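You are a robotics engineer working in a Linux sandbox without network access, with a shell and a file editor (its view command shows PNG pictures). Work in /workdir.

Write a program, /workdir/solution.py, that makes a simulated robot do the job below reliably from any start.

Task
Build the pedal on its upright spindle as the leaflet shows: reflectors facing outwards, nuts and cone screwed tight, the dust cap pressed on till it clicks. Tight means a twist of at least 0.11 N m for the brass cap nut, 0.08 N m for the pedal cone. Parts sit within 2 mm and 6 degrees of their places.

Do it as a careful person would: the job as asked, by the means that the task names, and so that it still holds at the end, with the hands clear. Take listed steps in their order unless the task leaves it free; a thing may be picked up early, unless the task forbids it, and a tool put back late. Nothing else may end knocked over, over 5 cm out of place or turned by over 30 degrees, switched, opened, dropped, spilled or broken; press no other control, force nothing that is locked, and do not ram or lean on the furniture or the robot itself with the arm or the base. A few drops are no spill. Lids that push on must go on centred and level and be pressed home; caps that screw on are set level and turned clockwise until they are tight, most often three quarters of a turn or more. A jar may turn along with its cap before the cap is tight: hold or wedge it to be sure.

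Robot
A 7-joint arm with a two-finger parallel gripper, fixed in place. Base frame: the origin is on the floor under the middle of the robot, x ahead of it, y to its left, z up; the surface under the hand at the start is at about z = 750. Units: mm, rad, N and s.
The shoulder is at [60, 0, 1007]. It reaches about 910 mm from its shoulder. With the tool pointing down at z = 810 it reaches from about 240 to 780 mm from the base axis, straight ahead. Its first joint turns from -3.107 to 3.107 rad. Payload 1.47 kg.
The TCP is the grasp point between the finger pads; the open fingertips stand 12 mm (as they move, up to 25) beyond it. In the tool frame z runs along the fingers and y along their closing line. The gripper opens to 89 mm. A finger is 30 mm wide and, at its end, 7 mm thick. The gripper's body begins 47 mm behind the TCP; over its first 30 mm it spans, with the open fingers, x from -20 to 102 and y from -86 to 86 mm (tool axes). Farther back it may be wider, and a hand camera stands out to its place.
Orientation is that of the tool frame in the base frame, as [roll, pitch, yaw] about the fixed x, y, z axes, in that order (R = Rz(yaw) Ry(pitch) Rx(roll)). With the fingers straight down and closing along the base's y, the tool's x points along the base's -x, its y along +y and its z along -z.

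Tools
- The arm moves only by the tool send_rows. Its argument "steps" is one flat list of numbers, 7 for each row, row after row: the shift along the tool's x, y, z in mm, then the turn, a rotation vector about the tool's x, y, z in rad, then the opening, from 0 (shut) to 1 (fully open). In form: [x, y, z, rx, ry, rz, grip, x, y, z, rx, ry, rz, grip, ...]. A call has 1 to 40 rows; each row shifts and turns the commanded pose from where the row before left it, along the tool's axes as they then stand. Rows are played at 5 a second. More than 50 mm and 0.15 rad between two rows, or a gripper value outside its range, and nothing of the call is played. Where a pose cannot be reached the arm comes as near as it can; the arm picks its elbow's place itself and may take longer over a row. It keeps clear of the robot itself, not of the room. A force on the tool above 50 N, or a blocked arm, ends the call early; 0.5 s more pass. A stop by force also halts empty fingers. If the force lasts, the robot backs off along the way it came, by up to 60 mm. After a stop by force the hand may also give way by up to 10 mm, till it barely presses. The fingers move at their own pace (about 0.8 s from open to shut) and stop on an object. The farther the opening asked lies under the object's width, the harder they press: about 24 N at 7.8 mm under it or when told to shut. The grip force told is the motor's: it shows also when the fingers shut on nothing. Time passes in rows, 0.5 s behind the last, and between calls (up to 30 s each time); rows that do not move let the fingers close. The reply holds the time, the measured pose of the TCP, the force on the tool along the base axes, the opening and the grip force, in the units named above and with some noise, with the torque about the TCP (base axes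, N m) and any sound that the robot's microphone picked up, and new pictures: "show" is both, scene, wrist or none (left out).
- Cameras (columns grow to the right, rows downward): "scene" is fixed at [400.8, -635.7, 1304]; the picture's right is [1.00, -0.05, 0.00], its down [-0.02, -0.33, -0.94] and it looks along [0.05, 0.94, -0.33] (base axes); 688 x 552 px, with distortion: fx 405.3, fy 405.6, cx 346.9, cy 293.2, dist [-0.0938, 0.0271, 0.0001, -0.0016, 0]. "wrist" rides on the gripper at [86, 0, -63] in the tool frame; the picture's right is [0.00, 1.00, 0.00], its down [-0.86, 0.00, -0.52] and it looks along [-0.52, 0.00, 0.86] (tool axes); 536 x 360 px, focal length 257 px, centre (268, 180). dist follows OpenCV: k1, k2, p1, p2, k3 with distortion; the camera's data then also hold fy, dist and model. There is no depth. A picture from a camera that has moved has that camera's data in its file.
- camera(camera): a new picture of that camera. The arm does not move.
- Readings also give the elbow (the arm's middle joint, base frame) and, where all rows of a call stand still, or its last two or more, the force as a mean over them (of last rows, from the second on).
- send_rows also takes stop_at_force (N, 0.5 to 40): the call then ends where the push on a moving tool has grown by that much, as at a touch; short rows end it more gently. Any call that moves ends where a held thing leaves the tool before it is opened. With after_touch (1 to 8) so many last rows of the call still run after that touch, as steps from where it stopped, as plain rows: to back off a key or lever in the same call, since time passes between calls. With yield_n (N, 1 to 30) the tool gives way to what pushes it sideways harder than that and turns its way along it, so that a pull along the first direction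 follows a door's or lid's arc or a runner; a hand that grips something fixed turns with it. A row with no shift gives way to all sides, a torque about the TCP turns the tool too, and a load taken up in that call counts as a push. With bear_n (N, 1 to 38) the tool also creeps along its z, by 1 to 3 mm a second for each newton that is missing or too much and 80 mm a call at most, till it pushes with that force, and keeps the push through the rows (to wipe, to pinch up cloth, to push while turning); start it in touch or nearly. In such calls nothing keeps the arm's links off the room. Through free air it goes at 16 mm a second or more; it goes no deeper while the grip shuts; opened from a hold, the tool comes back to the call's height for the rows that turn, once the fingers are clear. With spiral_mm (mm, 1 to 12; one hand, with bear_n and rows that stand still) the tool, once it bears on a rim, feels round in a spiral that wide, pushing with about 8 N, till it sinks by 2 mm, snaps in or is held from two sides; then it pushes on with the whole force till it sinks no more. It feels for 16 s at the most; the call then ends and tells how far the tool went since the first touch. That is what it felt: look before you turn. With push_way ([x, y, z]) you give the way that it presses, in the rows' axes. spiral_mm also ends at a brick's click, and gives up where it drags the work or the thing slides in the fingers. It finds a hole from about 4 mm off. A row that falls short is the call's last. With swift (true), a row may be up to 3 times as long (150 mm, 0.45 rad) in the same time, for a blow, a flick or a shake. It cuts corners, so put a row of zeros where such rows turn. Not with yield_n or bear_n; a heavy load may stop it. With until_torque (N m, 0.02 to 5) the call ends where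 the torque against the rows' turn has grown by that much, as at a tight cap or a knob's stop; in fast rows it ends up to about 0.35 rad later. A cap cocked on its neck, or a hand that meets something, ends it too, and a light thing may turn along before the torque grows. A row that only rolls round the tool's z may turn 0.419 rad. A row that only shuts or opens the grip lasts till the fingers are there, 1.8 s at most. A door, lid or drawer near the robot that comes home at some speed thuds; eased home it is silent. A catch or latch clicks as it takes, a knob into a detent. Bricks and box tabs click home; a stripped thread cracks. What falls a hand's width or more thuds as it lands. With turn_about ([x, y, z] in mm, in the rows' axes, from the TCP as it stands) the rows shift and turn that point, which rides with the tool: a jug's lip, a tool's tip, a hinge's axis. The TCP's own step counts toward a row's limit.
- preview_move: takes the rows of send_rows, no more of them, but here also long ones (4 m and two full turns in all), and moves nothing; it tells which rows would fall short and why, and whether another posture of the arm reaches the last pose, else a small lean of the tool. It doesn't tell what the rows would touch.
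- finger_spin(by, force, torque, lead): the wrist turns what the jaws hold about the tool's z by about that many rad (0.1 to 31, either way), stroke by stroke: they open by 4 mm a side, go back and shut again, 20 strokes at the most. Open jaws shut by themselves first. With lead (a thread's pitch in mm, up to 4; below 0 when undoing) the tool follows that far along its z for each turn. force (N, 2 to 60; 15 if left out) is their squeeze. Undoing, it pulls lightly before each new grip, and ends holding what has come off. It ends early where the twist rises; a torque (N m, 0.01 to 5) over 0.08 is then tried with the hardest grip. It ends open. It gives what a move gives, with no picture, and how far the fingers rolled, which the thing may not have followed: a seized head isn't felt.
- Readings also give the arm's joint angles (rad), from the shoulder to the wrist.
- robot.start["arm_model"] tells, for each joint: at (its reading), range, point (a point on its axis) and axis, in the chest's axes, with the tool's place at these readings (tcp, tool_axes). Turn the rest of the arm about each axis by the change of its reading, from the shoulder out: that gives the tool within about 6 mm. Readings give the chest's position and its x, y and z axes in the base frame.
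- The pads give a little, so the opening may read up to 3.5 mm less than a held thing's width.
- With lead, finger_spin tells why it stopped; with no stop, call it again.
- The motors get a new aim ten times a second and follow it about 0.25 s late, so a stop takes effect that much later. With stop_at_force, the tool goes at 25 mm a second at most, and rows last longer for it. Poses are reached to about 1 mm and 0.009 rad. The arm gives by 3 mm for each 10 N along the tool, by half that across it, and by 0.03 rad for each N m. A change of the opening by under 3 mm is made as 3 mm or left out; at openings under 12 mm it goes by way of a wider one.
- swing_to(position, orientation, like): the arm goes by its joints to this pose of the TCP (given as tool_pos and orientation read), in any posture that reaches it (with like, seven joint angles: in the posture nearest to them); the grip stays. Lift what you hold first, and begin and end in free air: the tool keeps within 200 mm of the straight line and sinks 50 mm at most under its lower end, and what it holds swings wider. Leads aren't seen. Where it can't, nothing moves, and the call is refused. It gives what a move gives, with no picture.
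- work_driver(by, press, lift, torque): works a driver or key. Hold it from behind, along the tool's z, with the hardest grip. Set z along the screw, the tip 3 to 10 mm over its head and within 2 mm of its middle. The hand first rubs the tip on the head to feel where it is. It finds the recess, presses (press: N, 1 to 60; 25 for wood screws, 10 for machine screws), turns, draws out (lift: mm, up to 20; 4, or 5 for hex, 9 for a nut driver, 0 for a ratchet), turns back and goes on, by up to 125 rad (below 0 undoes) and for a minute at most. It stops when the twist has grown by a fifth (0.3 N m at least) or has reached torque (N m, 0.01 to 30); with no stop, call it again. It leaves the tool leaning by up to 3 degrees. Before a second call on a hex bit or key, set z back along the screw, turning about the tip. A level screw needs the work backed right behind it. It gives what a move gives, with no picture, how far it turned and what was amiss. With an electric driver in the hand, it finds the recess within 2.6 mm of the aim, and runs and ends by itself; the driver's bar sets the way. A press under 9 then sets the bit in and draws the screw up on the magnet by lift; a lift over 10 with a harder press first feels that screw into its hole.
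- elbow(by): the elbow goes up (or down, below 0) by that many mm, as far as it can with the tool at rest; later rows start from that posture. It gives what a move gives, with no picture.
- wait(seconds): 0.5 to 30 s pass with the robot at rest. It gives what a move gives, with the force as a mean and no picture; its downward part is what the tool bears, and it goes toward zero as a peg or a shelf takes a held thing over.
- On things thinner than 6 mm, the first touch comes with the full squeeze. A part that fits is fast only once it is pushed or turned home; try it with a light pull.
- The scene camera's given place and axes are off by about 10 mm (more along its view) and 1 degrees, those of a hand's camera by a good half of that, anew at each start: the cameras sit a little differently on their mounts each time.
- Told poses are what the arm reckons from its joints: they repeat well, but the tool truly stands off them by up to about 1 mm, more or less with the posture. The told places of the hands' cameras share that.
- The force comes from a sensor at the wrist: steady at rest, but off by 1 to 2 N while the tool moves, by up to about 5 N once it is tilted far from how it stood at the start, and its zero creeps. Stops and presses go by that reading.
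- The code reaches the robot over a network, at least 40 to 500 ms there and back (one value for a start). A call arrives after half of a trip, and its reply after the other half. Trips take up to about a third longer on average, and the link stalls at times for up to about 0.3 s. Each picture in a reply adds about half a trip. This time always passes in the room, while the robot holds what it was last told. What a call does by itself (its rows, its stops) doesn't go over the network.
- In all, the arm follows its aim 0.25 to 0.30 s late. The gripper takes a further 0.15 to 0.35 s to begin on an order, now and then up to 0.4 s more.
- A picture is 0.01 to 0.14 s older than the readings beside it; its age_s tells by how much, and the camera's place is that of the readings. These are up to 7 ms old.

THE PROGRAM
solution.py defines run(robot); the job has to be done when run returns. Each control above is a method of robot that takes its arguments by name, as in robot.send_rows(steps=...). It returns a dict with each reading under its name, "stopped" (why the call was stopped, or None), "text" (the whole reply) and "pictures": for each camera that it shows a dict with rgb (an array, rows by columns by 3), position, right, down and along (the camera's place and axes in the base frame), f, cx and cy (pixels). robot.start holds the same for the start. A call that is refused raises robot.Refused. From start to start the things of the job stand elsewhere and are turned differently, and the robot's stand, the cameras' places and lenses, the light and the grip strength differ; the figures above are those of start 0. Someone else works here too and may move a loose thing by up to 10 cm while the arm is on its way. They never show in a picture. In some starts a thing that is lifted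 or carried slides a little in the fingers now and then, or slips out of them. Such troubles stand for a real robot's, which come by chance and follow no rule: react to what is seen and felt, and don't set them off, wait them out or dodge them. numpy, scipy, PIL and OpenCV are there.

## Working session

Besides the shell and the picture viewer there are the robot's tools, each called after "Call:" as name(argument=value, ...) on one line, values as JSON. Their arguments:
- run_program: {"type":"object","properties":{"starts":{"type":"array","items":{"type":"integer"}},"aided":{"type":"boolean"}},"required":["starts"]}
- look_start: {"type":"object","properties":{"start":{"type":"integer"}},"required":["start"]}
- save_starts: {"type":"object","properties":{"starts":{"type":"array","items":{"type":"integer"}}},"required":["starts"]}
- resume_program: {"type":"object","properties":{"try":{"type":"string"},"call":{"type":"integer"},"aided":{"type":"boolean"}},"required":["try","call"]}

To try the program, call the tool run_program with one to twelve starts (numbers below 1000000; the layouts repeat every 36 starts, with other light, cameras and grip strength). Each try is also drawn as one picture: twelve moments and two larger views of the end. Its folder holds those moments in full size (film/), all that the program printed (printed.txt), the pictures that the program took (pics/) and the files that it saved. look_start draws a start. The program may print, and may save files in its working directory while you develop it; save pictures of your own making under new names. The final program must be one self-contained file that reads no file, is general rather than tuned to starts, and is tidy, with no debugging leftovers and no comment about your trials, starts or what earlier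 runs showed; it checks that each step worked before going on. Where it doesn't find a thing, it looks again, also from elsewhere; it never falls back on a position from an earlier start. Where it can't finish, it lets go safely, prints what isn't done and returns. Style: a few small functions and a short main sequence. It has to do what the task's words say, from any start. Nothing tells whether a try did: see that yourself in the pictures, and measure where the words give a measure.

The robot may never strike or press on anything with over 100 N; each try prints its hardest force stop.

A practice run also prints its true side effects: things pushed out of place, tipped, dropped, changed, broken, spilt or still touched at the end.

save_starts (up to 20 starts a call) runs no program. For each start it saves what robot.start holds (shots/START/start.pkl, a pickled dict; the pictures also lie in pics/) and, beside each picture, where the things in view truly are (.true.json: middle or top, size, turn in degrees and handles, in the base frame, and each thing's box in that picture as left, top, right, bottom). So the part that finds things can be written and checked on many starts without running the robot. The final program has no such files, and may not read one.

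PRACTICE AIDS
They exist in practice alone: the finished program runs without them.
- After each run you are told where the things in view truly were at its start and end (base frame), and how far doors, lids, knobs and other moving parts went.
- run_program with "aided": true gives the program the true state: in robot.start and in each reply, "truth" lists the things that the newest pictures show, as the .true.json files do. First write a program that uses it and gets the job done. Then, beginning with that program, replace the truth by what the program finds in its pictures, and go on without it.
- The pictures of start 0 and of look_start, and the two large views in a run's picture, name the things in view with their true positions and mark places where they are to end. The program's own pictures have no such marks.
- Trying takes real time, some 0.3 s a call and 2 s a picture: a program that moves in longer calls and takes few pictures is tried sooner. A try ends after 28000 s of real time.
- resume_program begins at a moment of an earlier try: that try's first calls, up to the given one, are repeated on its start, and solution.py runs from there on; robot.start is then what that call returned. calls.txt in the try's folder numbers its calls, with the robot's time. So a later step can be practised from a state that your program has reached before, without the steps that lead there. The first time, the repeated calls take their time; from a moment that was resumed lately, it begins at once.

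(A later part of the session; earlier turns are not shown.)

View /workdir/pics/a.png

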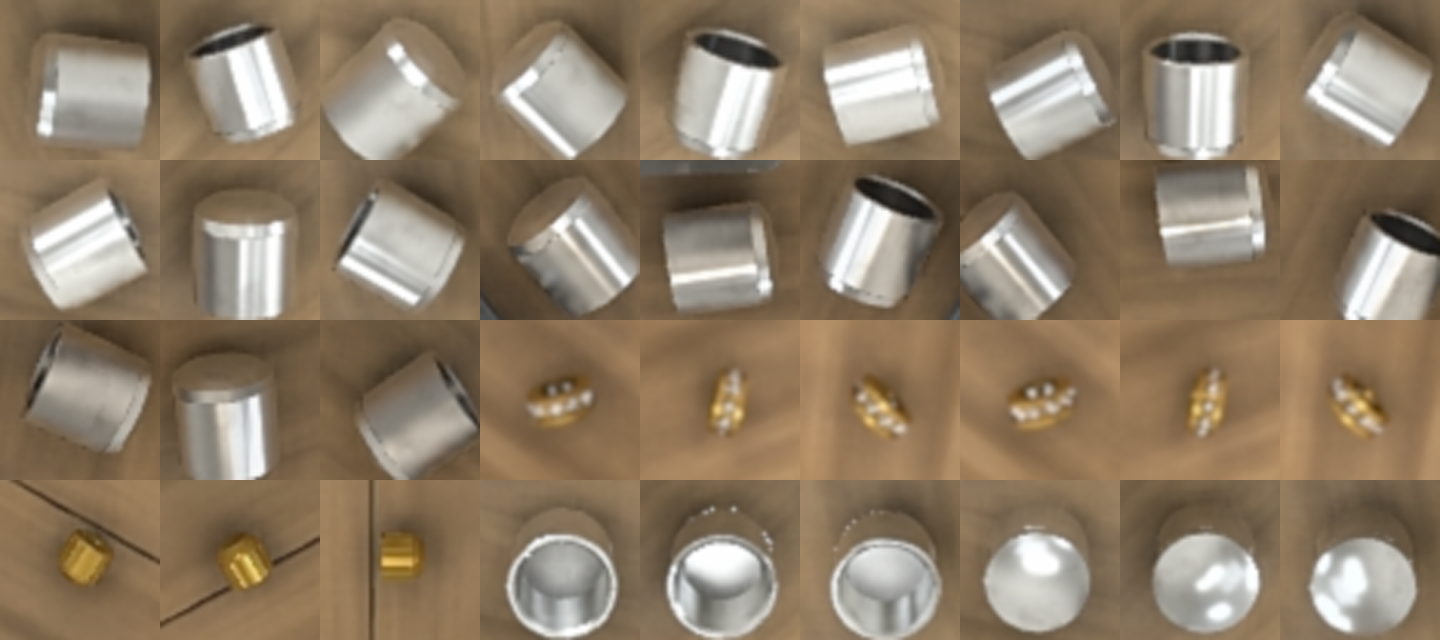

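```bash
cd /workdir && wc -l src/*.py && cat build.sh && cat src/a_geom.py src/b_view.py src/c_edges.py
```

```text
   64 src/a_geom.py
  125 src/b_view.py
  125 src/c_edges.py
  226 src/d_shapes.py
  207 src/e_arm.py
  219 src/f_bench.py
  243 src/g_hand.py
  250 src/h_fit.py
 1459 total
#!/bin/sh
cd /workdir; cat src/[a-y]_*.py "$@" > solution.py
"""Builds the rubber-block pedal on its upright spindle, guided by the wrist camera.

Lengths are in mm and angles in rad. A pose is a 4 x 4 matrix. Heights of shapes count from
their foot. The fixture's frame has its origin on the bench under the spindle, its x along the
crank toward the leaflet and its y along the pedal.
"""
import re
from contextlib import suppress
from dataclasses import dataclass
from itertools import cycle, product

import cv2
import numpy as np
from scipy.spatial.transform import Rotation

BENCH = 750.0


# ---------------------------------------------------------------- poses

def pose(x=0.0, y=0.0, z=0.0, yaw=0.0, pitch=0.0, roll=0.0):
    matrix = np.eye(4)
    matrix[:3, :3] = Rotation.from_euler("xyz", [roll, pitch, yaw]).as_matrix()
    matrix[:3, 3] = x, y, z
    return matrix


def tool_pose(point, yaw, lean=0.0):
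    """The tool pointing down, its camera toward yaw and its fingers leaning that way."""
    return pose(*point, yaw, -lean, np.pi)


def raised(matrix, by):
    return pose(z=by) @ matrix


def spun(matrix, axis, by):
    """A pose turned anticlockwise about an upright axis through a point."""
    return pose(*axis[:2], 0, by) @ pose(*-axis[:2]) @ matrix


def carry(matrix, points):
    return np.asarray(points, float) @ matrix[:3, :3].T + matrix[:3, 3]


def heading(matrix):
    return np.arctan2(matrix[1, 0], matrix[0, 0])


def apart(matrix, other):
    return norm((matrix - other)[:2, 3])


def wrap(angle):
    return (angle + np.pi) % (2 * np.pi) - np.pi


def ramp(value, low, high):
    return np.clip((value - low) / (high - low), 0, 1)


inverse = np.linalg.inv
norm = np.linalg.norm


# ---------------------------------------------------------------- pictures

def tool_of(reply):
    return pose(*reply["tool_pos"], *reply["orientation"][::-1])


def camera_of(reply):
    """The wrist camera's told pose in the tool's frame."""
    picture = reply["pictures"]["wrist"]
    axes = np.array([picture["right"], picture["down"], picture["along"]]).T
    camera = pose(*picture["position"])
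    camera[:3, :3] = Rotation.from_matrix(axes).as_matrix()
    return inverse(tool_of(reply)) @ camera


class View:
    """A wrist picture. The mount (a shift and a turn) corrects the camera's told pose."""

    def __init__(self, reply, camera, mount):
        picture = reply["pictures"]["wrist"]
        self.tool = tool_of(reply)
        self.told = self.tool @ camera
        self.focus = picture["f"]
        self.centre = np.array([picture["cx"], picture["cy"]]) - 0.5
        self.rgb = cv2.GaussianBlur(picture["rgb"].astype(np.float32), (0, 0), 0.6)
        self.tone = np.log(self.rgb + 25)
        self.maps = materials(self.rgb)
        self.clear = np.ones(self.rgb.shape[:2], np.float32)
        self.bare = self.clear.copy()
        self.remount(mount)

    def remount(self, mount):
        self.pose = self.told @ pose(*mount)
        self.eye = self.pose[:3, 3]

    def project(self, points):
        local = (points - self.eye) @ self.pose[:3, :3]
        return local[..., :2] / np.maximum(local[..., 2:], 1.0) * self.focus + self.centre

    def hide(self, body, behind=False):
        """Marks what a convex body covers as unseen, or as no bare bench if it stands behind."""
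        hull = cv2.convexHull(np.clip(self.project(body), -9999, 9999).astype(np.int32))
        for mask in (self.bare,) if behind else (self.bare, self.clear):
            cv2.fillConvexPoly(mask, hull, 0.0)


def sample(image, pixels):
    pixels = np.clip(pixels, -9999, 9999).astype(np.float32)
    return cv2.remap(image, pixels[..., 0], pixels[..., 1], cv2.INTER_LINEAR)


def materials(rgb):
    """How much each pixel looks like each material, judged against the bench's wood."""
    red, green, blue = np.log(rgb + 6).transpose(2, 0, 1)
    warm, yellow = red - green, green - blue
    wood = (warm + yellow > 0.45) & (warm > 0.12) & (green > 3.8)
    if wood.sum() < 100:
        wood[:] = True
    warm, yellow, light = (m - np.median(m[wood]) for m in (warm, yellow, green))
    grey = ramp(-warm - yellow, 0.1, 0.3)
    dim = ramp(-light, 0.2, 0.55)
    orange = ramp(warm, 0.1, 0.25) * ramp(yellow, 0.05, 0.2)
    brass = ramp(yellow - warm, 0.08, 0.25) * (1 - orange)
    dark = np.maximum(grey * dim, ramp(-light, 0.9, 1.3))
    steel = grey * (1 - dim)
    rubber = cv2.morphologyEx(np.maximum(dark, orange), cv2.MORPH_CLOSE, np.ones((5, 5)))
    maps = dict(steel=steel, dark=dark, brass=brass, orange=orange, metal=grey, rubber=rubber,
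                shiny=np.maximum(brass, steel), hole=ramp(-light, 0.3, 0.9),
                light=ramp(light, -0.45, -0.05), shade=ramp(-light, -0.2, 0.3),
                wood=1 - np.maximum.reduce([grey, dark, brass, orange]))
    return {name: image.astype(np.float32) for name, image in maps.items()}


def plan_of(views, material, points):
    """The views' mean of a material at these points; nearer views count for more."""
    total, weight = 0.0, 1e-9
    for view in views:
        pixels = view.project(points)
        share = sample(view.bare, pixels) * (100 / norm(points - view.eye, axis=-1)) ** 3
        total = total + share * sample(view.maps[material], pixels)
        weight = weight + share
    return np.where(weight > 1e-6, total / weight, 0.3).astype(np.float32)


def match(views, patches, centre, half_x, half_y, cell, yaws):
    """Scores a pattern of material patches all over a rectangle of the bench round a pose.

    Returns the scores and poses of the peaks, the best first.
    """
    border = max(size for _, _, size, _ in patches)
    x, y = np.meshgrid(*(np.arange(-half - border, half + border, cell) for half in (half_x, half_y)))
    plans = [plan_of(views, material, carry(centre, np.dstack([x, y, np.full(x.shape, z)])))
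             for material, z, _, _ in patches]
    best, best_yaw = np.zeros(x.shape, np.float32), np.zeros(x.shape)
    for yaw in yaws:
        means = []
        for plan, (_, _, size, inside) in zip(plans, patches):
            line = np.arange(-round(size / cell), round(size / cell) + 1) * cell
            a, b = np.meshgrid(line, line)
            mask = inside(a * np.cos(yaw) + b * np.sin(yaw), b * np.cos(yaw) - a * np.sin(yaw))
            means.append(cv2.filter2D(plan, -1, mask.astype(np.float32) / mask.sum()))
        score = 1 / np.mean(1 / np.maximum(means, 0.01), axis=0)
        best_yaw[score > best] = yaw
        best = np.maximum(best, score)
    best[(abs(x) > half_x) | (abs(y) > half_y)] = 0
    peaks = (best == cv2.dilate(best, np.ones((2 * round(8 / cell) + 1,) * 2))) & (best > 0.35)
    found = [(score, centre @ pose(a, b, 0, yaw)) for score, a, b, yaw
             in zip(best[peaks], x[peaks], y[peaks], best_yaw[peaks])]
    return sorted(found, key=lambda item: -item[0])


def ring(material, z, inner, outer, at=0.0):
    """A patch: a ring, or a pair of rings at either side."""
    return (material, z, abs(at) + outer,
            lambda x, y: abs(np.hypot(abs(x) - at, y) - (outer + inner) / 2) <= (outer - inner) / 2)


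def band(material, z, half_x, half_y, width=np.inf, at=0.0):
    """A patch: a rectangle, or a band of that width along its inside."""
    def inside(x, y):
        depth = np.minimum(half_x - abs(x - at), half_y - abs(y))
        return (depth >= 0) & (depth <= width)
    return material, z, np.hypot(half_x + abs(at), half_y), inside


# ---------------------------------------------------------------- fitting edges
# A shape is an array of edge points: x, y, z, outward x, outward y, sort, shade. Shade is 1
# where the inside is the brighter side, -1 where it is the darker, 0 where that varies.

ALWAYS, FAR_SIDE, UPRIGHT, NEAR_SIDE = range(4)


def rim(radius, z, shade=0, at=(0, 0), sort=ALWAYS):
    turn = np.linspace(0, 2 * np.pi, max(16, round(5 * radius)), endpoint=False)
    return np.array([[at[0] + radius * c, at[1] + radius * s, z, c, s, sort, shade]
                     for c, s in zip(np.cos(turn), np.sin(turn))])


def edge(start, end, z, shade=0, sort=ALWAYS):
    """A straight edge with the inside on its left."""
    along = np.subtract(end, start)
    out = along[1] / norm(along), -along[0] / norm(along)
    return np.array([[*point, z, *out, sort, shade]
                     for point in np.linspace(start, end, round(norm(along) / 1.5))])


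def post(radius, low, high, shade=0, at=(0, 0)):
    """The two outlines of an upright cylinder."""
    return np.array([[*at, z, side * radius, 0, UPRIGHT, shade]
                     for z in np.arange(low, high, 1.5) for side in (-1, 1)])


def both_ends(*shapes):
    """The shapes together with their copies after half a turn."""
    shape = np.vstack(shapes)
    return np.vstack([shape, shape * [-1, -1, 1, -1, -1, 1, 1]])


def outline(view, shape, place):
    """Where a placed shape's edge points fall in a view, their normals, and which show."""
    points, out, sort = shape[:, :3].copy(), shape[:, 3:5].copy(), shape[:, 5]
    to_eye = carry(inverse(place), view.eye)[:2] - points[:, :2]
    distance = norm(to_eye, axis=1, keepdims=True)
    to_eye /= distance
    along = np.c_[-out[:, 1], out[:, 0], np.zeros(len(out))]
    up = sort == UPRIGHT
    radius = out[up, :1]
    slant = np.minimum(abs(radius) / distance[up], 1)
    out[up] = (np.sign(radius) * np.sqrt(1 - slant ** 2) * to_eye[up, ::-1] * [-1, 1]
               + slant * to_eye[up])
    points[up, :2] += out[up] * abs(radius)
    along[up] = 0, 0, 1
    pixels, ahead, outside = (view.project(carry(place, points + 0.2 * shift))
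                              for shift in (0, along, np.c_[out, np.zeros(len(out))]))
    normal = (ahead - pixels)[:, ::-1] * [-1, 1]
    normal *= np.sign(((outside - pixels) * normal).sum(1, keepdims=True))
    normal /= norm(normal, axis=1, keepdims=True) + 1e-9
    shows = sort != np.where((out * to_eye).sum(1) < 0, NEAR_SIDE, FAR_SIDE)
    return pixels, normal, shows & (sample(view.clear, pixels[None])[0] > 0.99)


def contrast(view, pixels, normal, shade, offsets):
    """The strength of an edge across each point, at these offsets along its normal."""
    spots = pixels[:, None] + offsets[None, :, None] * normal[:, None]
    step = sample(view.tone, spots - 0.5 * normal[:, None]) - sample(
        view.tone, spots + 0.5 * normal[:, None])
    return norm(step, axis=2) * (step.sum(2) * shade[:, None] >= 0)


def snap(view, shape, place, reach):
    """Finds the picture's edge within reach of each edge point of the shape."""
    pixels, normal, shows = outline(view, shape, place)
    offsets = np.arange(-reach, reach + 0.1, 0.25)
    strength = contrast(view, pixels, normal, shape[:, 6], offsets)
    peak = np.zeros(strength.shape, bool)
    peak[:, 1:-1] = (strength[:, 1:-1] >= strength[:, :-2]) & (strength[:, 1:-1] > strength[:, 2:])
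    best = np.argmax(peak * strength * np.exp(-0.7 * (offsets / reach) ** 2), axis=1)
    rows = np.arange(len(best))
    weight = ramp(strength[rows, best], 0.04, 0.2) * peak[rows, best] * shows
    near = np.maximum(strength - 0.7 * strength[rows, best, None], 0)
    near *= abs(offsets - offsets[best, None]) <= 1
    offset = (near * offsets).sum(1) / (near.sum(1) + 1e-9)
    return pixels + offset[:, None] * normal, normal, weight, shows


def nudge(view, shape, place, span):
    """The level shift of a placed shape, within span, that lays it best on a view's edges."""
    line = np.linspace(-span, span, 21)
    shifts = np.array([(x, y, 0) for x in line for y in line])
    pixels, normal, shows = outline(view, shape, place)
    points = carry(place, shape[:, :3])
    spots = pixels + view.project(points + shifts[:, None]) - view.project(points)
    step = sample(view.tone, spots - normal) - sample(view.tone, spots + normal)
    strength = np.minimum(norm(step, axis=2), 0.6) * (step.sum(2) * shape[:, 6] >= 0)
    return pose(*shifts[np.argmax(strength @ shows)]) @ place


def fit(views, shape, place, start, spread, span=0, reaches=(3.5, 2.5, 1.5, 1.5)):
    """Tunes the values behind place(values, view) till the shape lies on the pictures' edges.

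    Spread tells how far each value is expected to be off, span how far off each view may show
    the shape at first. Returns the values, and the share of the edge points that agree with them.
    """
    start, spread = np.array(start, float), np.array(spread, float)
    scaled = np.zeros(len(start))

    def misfit(scaled):
        values = start + scaled * spread
        return np.concatenate([
            ((outline(view, shape, place(values, view))[0] - found) * normal).sum(1)
            for view, (found, normal, _, _) in zip(views, marks)])

    for reach in reaches:
        marks = []
        for view in views:
            guess = place(start + scaled * spread, view)
            marks.append(snap(view, shape, nudge(view, shape, guess, span) if span else guess, reach))
        weight = np.concatenate([mark[2] for mark in marks])
        error = misfit(scaled)
        slope = np.array([(misfit(scaled + 1e-3 * unit) - error) / 1e-3
                          for unit in np.eye(len(start))]).T
        change = np.zeros(len(start))
        for scale in np.geomspace(reach + span, 0.25 * reach, 8):
            trust = weight / (1 + ((error + slope @ change) / scale) ** 2)
            change = -np.linalg.solve(slope.T * trust @ slope + np.eye(len(start)),
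                                      slope.T @ (trust * error) + scaled)
        scaled, span = scaled + change, 0
    agree = (weight > 0.3) & (abs(misfit(scaled)) < 0.7)
    return start + scaled * spread, agree.sum() / max(sum(mark[3].sum() for mark in marks), 12)
```

```bash
cd /workdir && cat src/d_shapes.py src/e_arm.py
```

```text
# ---------------------------------------------------------------- the fixture and the parts

def solid(half_x, half_y, top, x=0.0, y=0.0, rounded=False):
    """Points all over a box, or a cylinder, that stands on the bench."""
    axes = [np.linspace(-half, half, int(half / 1.6) + 2) for half in (half_x, half_y, top / 2)]
    points = np.stack(np.meshgrid(*axes), axis=-1).reshape(-1, 3)
    points = points[(abs(points) > np.array([half_x, half_y, top / 2]) - 0.1).any(1)]
    if rounded:
        points[:, :2] /= np.maximum(norm(points[:, :2], axis=1, keepdims=True) / half_x, 1)
    return points + [x, y, top / 2]


def column(radius, top, x=0.0, y=0.0):
    return solid(radius, radius, top, x, y, rounded=True)


SPINDLE_TOP = 133.0
ROD_AT = 31.0

EYE = rim(19.35, 26, at=(128, 0))
JIG_EDGES = np.vstack([
    both_ends(edge((30, 14), (30, 53), 5, -1, FAR_SIDE), edge((30, -53), (30, -14), 5, -1, FAR_SIDE),
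              edge((27, 56.5), (-27, 56.5), 5, -1, FAR_SIDE),
              rim(3.9, 7.8, 1, (22, 48)), rim(3.9, 7.8, 1, (22, -48))),
    edge((35, -10.26), (70, -11.2), 26), edge((70, 11.2), (35, 10.26), 26),
    EYE[EYE[:, 3] > -0.7], rim(7.3, 26, -1, (128, 0)),
    rim(4.3, 30.7, 1, (83.1, 18.1)), rim(4.3, 30.7, 1, (83.1, -18.1))])
SPINDLE_EDGES = np.vstack([post(5.08, 75, 119, -1), rim(3.75, 132.8, -1, sort=FAR_SIDE)])
JIG_PATCHES = [
    band("metal", 10, 26, 52, 14), band("shade", 10, 26, 52, 14), band("wood", 5, 44, 70, 7),
    band("steel", 26, 20, 7, at=50), band("shade", 30, 6, 12, at=83),
    ("steel", 26, 148, lambda x, y: abs(np.hypot(x - 128, y) - 13) < 4),
    ("wood", 10, 135, lambda x, y: (abs(x - 80) < 38) & (abs(abs(y) - 45) < 18))]
JIG_SOLIDS = [np.vstack([solid(30, 56.5, 5), *(column(4, 8, x, y) for x in (-22, 22) for y in (-48, 48))]),
              solid(17, 46, 42), column(5, SPINDLE_TOP),
              solid(60, 11.2, 26, 60), solid(12, 23, 15, 83), solid(8, 23, 32, 83), column(19.5, 26, 128)]
LEAFLET_PATCHES = [
    band("steel", 20, 6, 200, at=10), band("wood", 0, 6, 200, at=-10),
    ("steel", 15, 210, lambda x, y: (abs(x - 8) < 6) & (abs(abs(y) - 200) < 8)),
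    ("wood", 0, 230, lambda x, y: (abs(x) < 6) & (abs(abs(y) - 220) < 8))]
LEAFLET_SOLID = np.array([
    (x - 2, y, z) for z in np.arange(0, 270, 7.5) for x in np.linspace(0.51 * z, 197 - 0.22 * z, 20)
    for y in (np.linspace(-212, 212, 57) if x == 0.51 * z else (-212, 212))])
PEDAL_SOLID = solid(13, 45, 125)


def angles(end, step):
    return tuple(np.radians(np.arange(0, end, step)))


ROUND = (0.0,)
EITHER_WAY = (0, np.pi)
CROSSWISE = (np.pi / 2, -np.pi / 2)


@dataclass
class Handle:
    """Where fingers take a part: the fingertips' height, and the tool's yaws.

    A stance is the hand's lean, and how far the middle of the fingertips stands past the part.
    """
    width: float
    z: float
    yaws: tuple = angles(360, 15)
    x: float = 0.0
    stances: tuple = ((0, 0), (0, 6), (0, -6), (0, 12), (0, -12), (0.12, -12), (-0.12, 12), (0.12, -6),
                      (-0.12, 6), (0.2, 14), (-0.2, -14), (0.4, 14), (-0.4, -14), (0.6, 14), (0.8, 14))


@dataclass(eq=False)
class Kind:
    """A kind of part, as it stands or lies on the bench.

    It is put to use by a handle in its first stance; the spare handles only serve to shift it.
    Its patches are tried at all its turns, and its edges then at these guesses further on.
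    A fallen part becomes another kind, posed at tilt, when it is turned till its x points down.
    The edges of a round part on its side are given as it would stand.
    """
    name: str
    handles: list
    spares: list
    solid: np.ndarray
    edges: np.ndarray
    patches: list
    turns: tuple = ROUND
    guesses: tuple = ROUND
    lacks: np.ndarray = None
    becomes: "Kind" = None
    tilt: np.ndarray = None
    on_side: bool = False

    @property
    def upright(self):
        return self.becomes.upright if self.becomes else self

    @property
    def edge_frame(self):
        return self.tilt if self.on_side else np.eye(4)


def plate_edges(top):
    return both_ends(edge((44.25, -8), (44.25, 8), top), edge((40, 12.33), (16, 12.33), top),
                     edge((-16, 12.33), (-40, 12.33), top))


ROD_EDGES = both_ends(post(2.35, 25, 78, 0, (ROD_AT, 0))[::3])
BAR_PATCHES = [band("metal", 4, 19, 10, at=23), band("metal", 4, 19, 10, at=-23),
               ("wood", 2, 50, lambda x, y: (abs(x) < 44) & (abs(y - 19) < 3)),
               ("wood", 2, 50, lambda x, y: (abs(x) < 44) & (abs(y + 19) < 3)),
               ("wood", 2, 56, lambda x, y: (abs(abs(x) - 51) < 3) & (abs(y) < 12))]
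CAGE = Kind(
    "ball cage", [Handle(19.1, 2)], [], column(9.6, 7),
    np.vstack([rim(9.56, 7), rim(5.76, 7)]),
    [ring("brass", 6.5, 6.2, 9), ring("shade", 6, 0, 3.5), ring("light", 7, 6.2, 8.5),
     ring("wood", 4, 14, 17)])
FRAME = Kind(
    "frame", [Handle(66.7, 60, CROSSWISE)],
    [Handle(25, 2, EITHER_WAY), Handle(4.7, 50, x=ROD_AT), Handle(4.7, 50, x=-ROD_AT)],
    np.vstack([solid(44.3, 12.3, 4), column(12.6, 12),
               column(2.4, 83, ROD_AT), column(2.4, 83, -ROD_AT)]),
    np.vstack([plate_edges(3.3), rim(5.3, 12.2, -1), rim(12.65, 12.2, sort=FAR_SIDE), ROD_EDGES]),
    BAR_PATCHES, angles(180, 4))
BARREL = Kind(
    "barrel", [Handle(19, 35)], [], column(9.5, 57),
    np.vstack([rim(9.3, 56.8, sort=FAR_SIDE), rim(9.52, 56.2, sort=NEAR_SIDE),
               rim(5.5, 55.7, -1, sort=FAR_SIDE), rim(6.6, 56.8, -1, sort=NEAR_SIDE)]),
    [ring("steel", 56.8, 6.5, 9), ring("hole", 56, 0, 3.5), ring("wood", 56.8, 12.5, 16)])
BLOCK = Kind(
    "rubber block", [Handle(23.5, 44, EITHER_WAY)], [Handle(23, 40, CROSSWISE)], solid(12, 12, 66),
    np.vstack([rim(2.6, 65.9, -1), both_ends(edge((11, -8), (11, 8), 65.9),
                                             edge((8, 11), (-8, 11), 65.9))]),
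    [band("dark", 65.9, 10, 10), band("rubber", 35, 10, 10), band("rubber", 5, 9, 9),
     band("wood", 65.9, 19, 19, 4)], angles(90, 4), angles(90, 15))
PLATE = Kind(
    "end plate", [Handle(24.8, 1.2, EITHER_WAY)], [Handle(24.8, 6.7)],
    np.vstack([solid(44.3, 12.4, 3.5), column(12.4, 12)]),
    np.vstack([plate_edges(3.5), both_ends(rim(2.3, 3.5, -1, (ROD_AT, 0))), rim(5.3, 8.8, -1),
               rim(12.4, 12.2, sort=FAR_SIDE)]),
    BAR_PATCHES, angles(180, 4), lacks=ROD_EDGES)
NUT = Kind(
    "cap nut", [Handle(14.5, 2.5, stances=((0, -9),))], [Handle(14.5, 2.5), Handle(14.5, 6.7)],
    column(7.3, 13),
    np.vstack([rim(4.75, 13.1), post(7.27, 1, 9), rim(7.27, 9.3, sort=FAR_SIDE),
               rim(7.27, 0, sort=NEAR_SIDE)]),
    [ring("light", 13, 0, 3), ring("brass", 9, 2, 6.3), ring("wood", 5, 10.5, 13)])
CONE = Kind(
    "cone", [Handle(19, 3.5)], [Handle(19, 6.7)], column(9.5, 11),
    np.vstack([rim(9.3, 10.2, sort=FAR_SIDE), rim(3.85, 10.2, -1), rim(9.3, 0, -1, sort=NEAR_SIDE)]),
    [ring("metal", 10.5, 4.5, 8.5), ring("hole", 10, 0, 2.5), ring("shade", 10.5, 4.5, 8.5),
     ring("wood", 6, 13.5, 17)])
CAP = Kind(
    "dust cap", [Handle(30.6, 14)], [], column(15.3, 32),
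    rim(14.7, 27.9),
    [ring("steel", 30, 0, 6), ring("steel", 29, 6, 13), ring("wood", 28, 19, 23)])
KIT = {FRAME: 1, PLATE: 1, BLOCK: 2, CAP: 1, BARREL: 1, CAGE: 2, NUT: 2, CONE: 1}


# ---------------------------------------------------------------- parts that have fallen

def tipping(width, z, ways, x=0.0):
    """Handles for a hand that leans toward these ways, with its camera above or below it."""
    return [Handle(width, z, tuple(np.add(ways, np.pi * (lean < 0))), x,
                   ((lean, np.sign(lean) * max(15 - (z - 1) / abs(np.sin(lean)), 0)),))
            for lean in (0.95, -0.6)]


def lying(kind, length, radius, edges, patches, ways=EITHER_WAY, guesses=ROUND, on_side=True):
    """A part on its side, with its foot toward x."""
    return Kind(f"lying {kind.name}", tipping(2 * radius, radius - 3, ways),
                [Handle(2 * radius, radius - 5, EITHER_WAY)], solid(length / 2, radius, 2 * radius),
                edges, patches, angles(180, 6), guesses, None, kind,
                pose(length / 2, 0, radius, pitch=-np.pi / 2), on_side)


def inverted(side, edges, patches):
    """A round part on its head, which first has to be laid on its side."""
    kind, (half_length, _, radius) = side.becomes, side.tilt[:3, 3]
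    return Kind(f"inverted {kind.name}", tipping(2 * radius, half_length - 2, angles(360, 15)),
                [Handle(2 * radius, 5)], kind.solid, edges, patches, becomes=side,
                tilt=pose(radius, 0, half_length, pitch=-np.pi / 2))


def drum(radius, length, shade=0):
    """The edges of a cylinder as it is seen from its side."""
    return np.vstack([post(radius, 1, length, shade),
                      rim(radius, 0, sort=NEAR_SIDE), rim(radius, length, sort=NEAR_SIDE)])


def rods(z, low, high):
    """A patch: a stretch of the lying frame's two rods."""
    return "metal", z, 52, lambda x, y: (x > low) & (x < high) & (abs(abs(y) - ROD_AT) < 1.6)


FRAME_TILT = pose(41, 0, 14.4, pitch=-1.716) @ pose(yaw=np.pi / 2)
LYING_FRAME = Kind(
    "lying frame", tipping(66.7, 3.7, ROUND, -12), [Handle(66.7, 2, EITHER_WAY, 8)],
    carry(FRAME_TILT, FRAME.solid),
    np.vstack([both_ends(post(2.35, 12, 80, 0, (ROD_AT, 0)), edge((40, 12.33), (-40, 12.33), 0)[::2])]),
    [band("metal", 14, 2, 40, at=39), band("metal", 14, 4, 8, at=33), rods(5, -38, -5), rods(10, -5, 28),
     band("wood", 0, 25, 22, at=-15), band("wood", 0, 3, 40, at=-50)],
    angles(360, 4), becomes=FRAME, tilt=FRAME_TILT, on_side=True)
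LYING_NUT = lying(NUT, 13, 7.27, np.vstack([drum(7.27, 9.3), rim(4.75, 13.1, sort=NEAR_SIDE)]),
                  [ring("brass", 7, 0, 5), ring("wood", 7, 12, 14.5)], ROUND, angles(360, 20))
LYING_CAP = lying(CAP, 31.5, 15.3, np.vstack([post(15.3, 1, 27), rim(15.3, 0, sort=NEAR_SIDE),
                                              rim(14.7, 27.9, sort=NEAR_SIDE)]),
                  [band("steel", 15, 11, 9), band("wood", 15, 28, 24, 4)], ROUND, angles(360, 20))
FALLEN = [
    LYING_FRAME, LYING_NUT, LYING_CAP,
    lying(BLOCK, 66, 11.7,
          both_ends(edge((33, -9), (33, 9), 23, -1, FAR_SIDE), edge((33, -9), (33, 9), 0, -1, NEAR_SIDE),
                    edge((31, 11.3), (-31, 11.3), 23, 0, FAR_SIDE)[::2],
                    edge((31, 11.3), (-31, 11.3), 0, 0, NEAR_SIDE)[::2]),
          [band("rubber", 23, 29, 8), band("rubber", 3, 29, 8), band("wood", 12, 47, 25, 4)],
          on_side=False),
    lying(BARREL, 57, 9.5, drum(9.5, 56.8), [band("steel", 9.5, 25, 5), band("wood", 9.5, 38, 17, 4)]),
    lying(CONE, 10.4, 9.4, drum(9.4, 10.2, -1),
          [band("metal", 9.5, 3.5, 7), band("shade", 9.5, 3.5, 7), band("wood", 9.5, 13, 15, 3)],
          guesses=angles(180, 30)),
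    lying(CAGE, 7, 9.5, drum(9.5, 7), [band("shiny", 9.5, 2.5, 7), band("wood", 9.5, 11, 15, 3)],
          guesses=angles(180, 30)),
    inverted(LYING_NUT, np.vstack([rim(7.27, 13), rim(2.4, 13, -1)]),
             [ring("brass", 13, 3.5, 6.3), ring("shade", 13, 0, 1.5), ring("wood", 9, 10.5, 13)]),
    inverted(LYING_CAP, np.vstack([rim(15.3, 31.5), rim(13.5, 31.5)]),
             [ring("metal", 31, 0, 14), ring("wood", 31, 19, 23)])]

# ---------------------------------------------------------------- the arm

FULL_WIDTH = 88.8
SHOULDER = np.array([60.0, 0.0, 1007.0])
LONGEST = 640.0
CAMERA = np.array([86.0, 0.0, -63.0])


class Trouble(Exception):
    """A step that did not work."""


class Lost(Trouble):
    """The part is not in the fingers, or not where it was thought to be."""


def tip_of(width):
    """How far the fingertips stand beyond the TCP at this opening."""
    return np.sqrt(55 ** 2 - (width / 2 - 9) ** 2) - 30


def bearing(point):
    return np.arctan2(point[1] - SHOULDER[1], point[0] - SHOULDER[0])


def wrist_of(tool):
    """Where the wrist's middle joint is: behind the hand, and off its axis toward the robot."""
    behind = carry(tool, [0, 0, -247])
    aside = np.cross(tool[:3, 2], np.cross([*SHOULDER[:2], BENCH] - behind, tool[:3, 2]))
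    return behind + 76 * aside / norm(aside)


def twist_of(tool):
    """The wrist's turn in this pose, from where the camera is on the far side."""
    return wrap(np.arctan2(tool[0, 1], -tool[1, 1]) - bearing(wrist_of(tool)))


def lean_of(tool):
    return np.arctan2(tool[2, 0], -tool[2, 2])


def stretch_of(tool):
    return norm(wrist_of(tool) - SHOULDER)


def in_reach(tool):
    return 150 < stretch_of(tool) < LONGEST and abs(twist_of(tool)) < 2.6


def within_reach(tool):
    """The pose, drawn toward the robot as far as it takes to be reached."""
    for _ in range(60):
        if stretch_of(tool) > LONGEST:
            tool = pose(*(pose(yaw=bearing(tool[:3, 3]))[:2, 0] * -5)) @ tool
    return tool


def overhead(point, height, yaw):
    """The tool's pose with the camera at that height, looking steeply down at a point."""
    for lean in (0.25, 0.1, 0, 0.45, 0.65):
        back = height * np.tan(0.35 - lean)
        eye = point[0] + back * np.cos(yaw), point[1] + back * np.sin(yaw), BENCH + height
        tool = tool_pose(eye, yaw, lean) @ pose(*-CAMERA)
        cramped = norm((wrist_of(tool) - SHOULDER)[:2]) < 255
        if in_reach(tool) and not (cramped and lean in (0.25, 0.1)):
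            break
    return within_reach(tool)


def clearance(tool, width, points):
    """The least distance from the hand, with its fingers that far apart, to these points."""
    half, tip = width / 2, tip_of(width)
    boxes = np.array([
        (-15, 15, half, half + 7, tip - 48, tip), (-11.5, 11.5, half, half + 10.5, tip - 48, tip - 3),
        (-8, 8, half, half + 14, tip - 48, tip - 6), (-15, 15, half, half + 15, tip - 48, tip - 35),
        (-12, 12, half, half + 32, tip - 58, tip - 45), (-10, 10, 0, half + 48, -90, min(tip - 58, -47)),
        (-10, 10, half, half + 48, -50, tip - 58), (-25, 25, 0, 52, -80, -47),
        (-40, 40, 0, 52, -330, -80), (30, 104, 0, 16, -120, -58), (-58, -30, 0, 18, -118, -78)])
    local = carry(inverse(tool), points)
    local[:, 1] = abs(local[:, 1])
    near = (local > boxes[:, ::2].min(0) - 12) & (local < boxes[:, 1::2].max(0) + 12)
    local = local[near.all(1), None]
    gaps = np.maximum(np.maximum(boxes[:, ::2] - local, local - boxes[:, 1::2]), 0)
    return min(norm(gaps, axis=2).min(initial=12), norm(points - wrist_of(tool), axis=1).min(initial=99) - 60)


def off_bench(tool, width):
    """The pose, raised as far as the fingertips need to clear the bench."""
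    tips = carry(tool, [(x, 0, tip_of(width)) for x in (-15, 15)])
    return raised(tool, max(BENCH + 1 - tips[:, 2].min(), 0))


class Arm:
    """Moves the tool to poses in the base frame, and keeps track of the commanded one."""

    def __init__(self, robot):
        self.robot = robot
        self.camera = camera_of(robot.start)
        self.mount = np.zeros(6)
        self.width = FULL_WIDTH
        self.held = 0.0
        self.clicks = 0
        self.note(robot.start)

    def note(self, reply):
        self.reply = reply
        self.tool = tool_of(reply)
        self.aim = self.tool.copy()
        self.force = np.array(reply["contact_force"], float)
        self.clicks += bool(re.search("heard:.*(click|snap)", reply.get("text", "")))
        if reply["opening"] < max(self.held - 4, self.held / 3):
            self.held = 0.0
            raise Lost("the part slipped out of the fingers")
        return reply

    def play(self, poses, widths=None, **options):
        """Sends one row for each pose. Returns why the call was stopped, or None.

        What the tool misses the last pose by corrects the commanded pose, so that it cannot drift.
        """
        path = [self.aim, *poses]
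        widths = widths or [self.width] * len(poses)
        steps = []
        for last, this, width in zip(path, poses, widths):
            row = inverse(last) @ this
            steps += [*row[:3, 3], *Rotation.from_matrix(row[:3, :3]).as_rotvec(),
                      width / FULL_WIDTH]
        self.width = widths[-1]
        stopped = self.note(self.robot.send_rows(steps=np.round(steps, 6).tolist(), **options))["stopped"]
        row = re.search(r"row (\d+).*on the row's line", stopped or "")
        if row:
            last, this = path[int(row[1]) - 1:int(row[1]) + 1]
            way = (this - last)[:3, 3]
            self.aim = pose(*way * ((self.tool - this)[:3, 3] @ way) / (way @ way + 1e-9)) @ this
        elif not stopped:
            self.aim = path[-1] + 0.3 * (self.tool - path[-1]) * [0, 0, 0, 1]
        return stopped

    def move(self, goal, step=40.0, rest=0, **options):
        """Goes in a straight line, turning the wrist the way round that its joint allows."""
        start = self.aim
        turn = twist_of(goal) - twist_of(start) + wrap(bearing(wrist_of(goal)) - bearing(wrist_of(start)))
        rest_turn = Rotation.from_matrix((pose(yaw=turn) @ start)[:3, :3].T @ goal[:3, :3]).as_rotvec()
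        way = (goal - start)[:3, 3]
        count = int(max(norm(way) / step, (abs(turn) + norm(rest_turn)) / 0.145)) + 1
        poses = []
        for share in np.arange(1, count + 1) / count:
            between = pose(yaw=share * turn) @ start
            between[:3, :3] = between[:3, :3] @ Rotation.from_rotvec(share * rest_turn).as_matrix()
            between[:3, 3] = start[:3, 3] + share * way
            poses.append(between)
        poses += [goal] * rest
        while len(poses) > 40:
            stopped = self.play(poses[:36], **{k: v for k, v in options.items() if k != "show"})
            if stopped:
                return stopped
            poses = poses[36:]
        return self.play(poses, **options)

    def go(self, goal, **options):
        """A move through free air."""
        stopped = self.move(goal, **options)
        if stopped:
            raise Trouble(f"the arm was stopped: {stopped}")
        turn = Rotation.from_matrix(goal[:3, :3].T @ self.tool[:3, :3]).magnitude()
        if norm((self.tool - goal)[:3, 3]) > 2 or turn > 0.012:
            self.aim = self.tool.copy()

    def lower(self, start, depths, force):
        """Goes to a pose and down through these depths, till it pushes with that force."""
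        return self.play([raised(start, -depth) for depth in (0, 0, *depths)], stop_at_force=force)

    def grip(self, width):
        self.held = 0.0
        self.play([self.aim] * 3, [width] * 3)

    def hold(self, width):
        """Closes the fingers on a part of this width."""
        self.grip(max(width - 10, 0))
        if not -4 < self.reply["opening"] - width < 3:
            raise Lost("the fingers did not close on the part")
        self.held = width

    def look(self, goal=None):
        """Goes to the pose, comes to rest and takes a wrist picture."""
        self.go(self.aim if goal is None else goal, rest=1, show="wrist")
        view = View(self.reply, self.camera, self.mount)
        half = self.reply["opening"] / 2
        tip = tip_of(2 * half)
        for side in (-1, 1):
            view.hide(carry(self.tool, [(x, side * y, z) for x in (-16, 16) for y, z in (
                (half + 1, tip + 1), (half + 9, tip + 1), (half + 1, -45), (half + 20, -45))]))
        return view

    def straighten(self):
        """Brings the elbow back over the line from the shoulder to the wrist."""
        joints = self.reply["joint angles"]
        if abs(joints[2]) > 0.3:
            like = [bearing(self.tool[:3, 3]), joints[1], 0, joints[3], 0, joints[5],
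                    -twist_of(self.tool)]
            try:
                self.note(self.robot.swing_to(position=self.reply["tool_pos"],
                                              orientation=self.reply["orientation"],
                                              like=[float(angle) for angle in like]))
            except self.robot.Refused:
                pass
```

```bash
cd /workdir && cat src/f_bench.py
```

```text
# ---------------------------------------------------------------- finding things

HOVER = 150.0
LANE = 110.0


def mounted_jig(values, view):
    """The values are the fixture's x, y, z and yaw, and then the camera's mount."""
    view.remount(values[4:])
    return pose(*values[:4])


def spot_jig(view, centre):
    """Rough values for the fixture and the mount from one view, or None."""
    yaws = np.radians(np.arange(-90, 90, 4))
    for _, rough in match([view], JIG_PATCHES, centre, 220, 300, 4, yaws)[:3]:
        for score, place in match([view], JIG_PATCHES, rough, 8, 8, 2, yaws[20:26] / 2)[:1]:
            values, share = fit([view], JIG_EDGES, mounted_jig,
                                [*place[:3, 3], heading(place), *np.zeros(6)],
                                [10, 10, 0, 0.1, 0, 0, 25, 0, 0, 0], 4, (5, 4, 3, 2, 1.5))
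            view.remount(np.zeros(6))
            if score > 0.65 and share > 0.45:
                return values
    return None


def calibrate(arm, values):
    """Fits the fixture and the camera's mount to views from all round the spindle."""
    spindle, yaw = pose(*values[:3]), bearing(values)
    arm.go(tool_pose(carry(spindle, [0, 0, 310]), yaw))
    arm.straighten()
    views = [arm.look(tool_pose(carry(spindle, [0, 0, z]), yaw + twist, lean)) for twist, z, lean in (
        (0, 310, 0), (0.8, 185, 0.3), (1.6, 270, 0), (1.6, 175, 0), (0, 175, 0),
        (-0.8, 195, -0.4), (-1.6, 175, 0), (-1.6, 270, 0))]
    spread = [10, 10, 0, 0.03, 8, 8, 12, 0.015, 0.015, 0.015]
    for some in (views[0:3:2] + views[7:], views):
        values, _ = fit(some, JIG_EDGES, mounted_jig, values, spread, 18, (4, 3, 2, 1.5))
    values, share = fit(views, np.vstack([JIG_EDGES, SPINDLE_EDGES]), mounted_jig, values, spread)
    return values if share > 0.35 else None


def find_jig(arm):
    """Looks over the bench till the fixture shows, and calibrates the camera on it."""
    first = np.clip(bearing(arm.tool[:3, 3]), -0.6, 0.6)
    ways = sorted((-1.0, -0.5, 0, 0.5, 1.0), key=lambda way: abs(way - first))
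    for distance, height in ((540, 420), (620, 400), (440, 400)):
        for way in ways:
            centre = pose(*SHOULDER[:2], BENCH, way) @ pose(distance)
            values = spot_jig(arm.look(overhead(centre[:2, 3], height, way)), centre)
            arm.straighten()
            values = None if values is None else calibrate(arm, values)
            if values is not None:
                arm.mount = values[4:]
                return pose(*values[:4])
    raise Trouble("the fixture was not found")


@dataclass(eq=False)
class Part:
    kind: Kind
    place: np.ndarray


def overlap(part, other):
    """Whether two parts would stand in each other."""
    if apart(part.place, other.place) > 100:
        return False
    plans = [carry(p.place, p.kind.solid[p.kind.solid[:, 2] < 13])[::3, :2] for p in (part, other)]
    near = norm(plans[0][:, None] - plans[1], axis=2) < 3
    return max(near.any(0).mean(), near.any(1).mean()) > 0.3


def refine(views, kind, rough):
    """A part's pose by its edges, and the share of them that agree."""
    values, share = max((fit(views, kind.edges, lambda values, _: pose(*values) @ kind.edge_frame,
                             [*rough[:3, 3], heading(rough) + guess],
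                             [2, 2, 1, 0.2 * (kind.turns != ROUND)], 3, (2.5, 2, 1.5, 1.5))
                         for guess in kind.guesses), key=lambda result: result[1])
    return pose(*values[:2], rough[2, 3], values[3]), share


def agreement(views, shape, place):
    return fit(views, shape, lambda *_: place, [0], [0], 0, (1.5,))[1]


def facing_reflector(views, place):
    """A block's pose, turned so that its x points out of the reflector; None if that is unseen."""
    face = np.array([[(11.5, y, z) for y in (-4, 0, 4) for z in range(16, 52, 4)]])
    sides = [place @ pose(yaw=quarter * np.pi / 2) for quarter in range(4)]
    orange = [max([sample(view.maps["orange"], view.project(carry(side, face))).mean()
                   for view in views if carry(inverse(side), view.eye)[0] > 20], default=0)
              for side in sides]
    return sides[np.argmax(orange)] if max(orange) > 0.25 else None


def identify(views, place, known):
    """The part, other than the known ones, that close views show at about this place, or None."""
    best, best_merit = None, 0.38
    for kind in [*KIT, *FALLEN]:
        for score, rough in match(views, kind.patches, pose(*place[:3, 3]), 16, 16, 1, kind.turns)[:1]:
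            if score > 0.7 and not any(overlap(Part(kind, rough), part) for part in known):
                found, share = refine(views, kind, rough)
                if kind.lacks is not None:
                    share *= 1 - agreement(views, kind.lacks, found)
                if kind is BLOCK:
                    found = facing_reflector(views, found)
                if found is not None and score * share > best_merit:
                    best, best_merit = Part(kind, found), score * share
    return best


class Bench:
    """What is known of the fixture, the leaflet and the loose parts, and the ways between them."""

    def __init__(self, arm):
        self.arm = arm
        self.jig = find_jig(arm)
        self.leaflet = None
        self.wanted = dict(KIT)
        self.parts = []
        self.grasp = None
        self.askew = cycle((0, 0.6, -0.6))

    def obstacles(self, loose=True, pedal=False):
        """Points all over what the hand has to keep clear of."""
        jig = JIG_SOLIDS + [PEDAL_SOLID] * (pedal or self.wanted[FRAME] == 0)
        return np.vstack([carry(self.jig, np.vstack(jig)), carry(self.leaflet, LEAFLET_SOLID),
                          *(carry(part.place, part.kind.solid) for part in self.parts if loose)])

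    def in_lane(self, tool):
        """The pose, drawn back to where the hand can turn freely in front of the leaflet."""
        x, _, z = carry(inverse(self.jig), tool[:3, 3])
        back = max(x - LANE, 0) * (z < 295)
        rise = max(280 - z, 0) * (abs(lean_of(tool)) > 0.7)
        return within_reach(pose(*-back * self.jig[:2, 0], rise) @ tool)

    def travel(self, goal):
        """Goes from one pose above the work to another, keeping clear of the leaflet."""
        arm = self.arm
        for stop in (self.in_lane(arm.aim), self.in_lane(goal)):
            if not np.allclose(stop, arm.aim, atol=0.02):
                arm.go(stop)
        arm.straighten()
        if norm(goal - arm.aim) > 2:
            arm.go(goal)

    def look(self, goal):
        self.travel(goal)
        return self.masked(self.arm.look(goal))

    def masked(self, view):
        """The view without what the fixture and the leaflet cover in it."""
        for body in JIG_SOLIDS + [PEDAL_SOLID] * (self.wanted[FRAME] == 0):
            view.hide(carry(self.jig, body), behind=True)
        if self.leaflet is not None:
            view.hide(carry(self.leaflet, LEAFLET_SOLID), behind=True)
        return view

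    def sweep(self):
        """Views of the whole working area from above, each time from another side."""
        yaw = heading(self.jig) + next(self.askew)
        side = -1 if carry(inverse(self.jig), self.arm.tool[:3, 3])[1] > 0 else 1
        spots = [(200, -340, 420), (40, -380, 350), (50, -190, 350), (50, 0, 350), (50, 190, 350),
                 (40, 380, 350), (200, 340, 420)]
        return [self.look(overhead(carry(self.jig, [x, side * y, 0]), height, yaw))
                for x, y, height in spots]

    def find_leaflet(self, views):
        yaws = np.radians(np.arange(-9, 10))
        found = match(views, LEAFLET_PATCHES, self.jig @ pose(155), 60, 200, 3, yaws)
        if not found or found[0][0] < 0.6:
            raise Trouble("the leaflet was not found")
        self.leaflet = found[0][1]

    def close_views(self, place):
        """Three views of a spot on the bench, from all round."""
        above = place[0, 3], place[1, 3], BENCH + HOVER + 25
        for lean in (0, 0.2, 0.4, 0.6):
            upright = pose(*above, bearing(above), -lean)
            if stretch_of(upright @ pose(roll=np.pi)) < LONGEST + 20:
                break
        twists = (2.1, 0, -2.1) if twist_of(self.arm.tool) > 0 else (-2.1, 0, 2.1)
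        return [self.look(self.in_lane(upright @ pose(yaw=twist, roll=np.pi))) for twist in twists]

    def missing(self, kind):
        return self.wanted[kind] - sum(part.kind.upright is kind for part in self.parts)

    def spots(self, views, kind):
        """Where the views seem to show parts of a kind within the arm's reach, and how clearly."""
        found = match(views, kind.patches, self.jig @ pose(20), 270, 680, 2, kind.turns)
        return [(score, Part(kind, place)) for score, place in found
                if score > 0.6 and 200 < norm((place[:3, 3] - SHOULDER)[:2]) < 920][:6]

    def survey(self):
        """Finds the loose parts that are not, or no longer, where they were known to be."""
        views = self.sweep()
        if self.leaflet is None:
            self.find_leaflet(views)
            views = [self.masked(view) for view in views]
        spots = [spot for _, spot in sorted(
            (item for kind in [*KIT, *FALLEN] if self.wanted[kind.upright] for item in self.spots(views, kind)),
            key=lambda item: 0.1 * (item[1].kind in FALLEN) - item[0])]
        self.parts = [part for part in self.parts if any(
            spot.kind is part.kind and apart(spot.place, part.place) < 8 for spot in spots)]
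        seen = []
        for spot in spots:
            if (self.missing(spot.kind.upright) > 0 and not any(overlap(spot, part) for part in self.parts)
                    and all(apart(spot.place, place) > 12 for place in seen)):
                seen.append(spot.place)
                self.inspect(spot.place)

    def inspect(self, place):
        """Looks closely at a spot, and notes the part that stands there."""
        part = identify(self.close_views(place), place, self.parts)
        NOTE("inspect", carry(inverse(self.jig), place[:3, 3]), part and (part.kind.name, carry(inverse(self.jig), part.place[:3, 3]), heading(part.place)))
        if part:
            self.parts.append(part)
```

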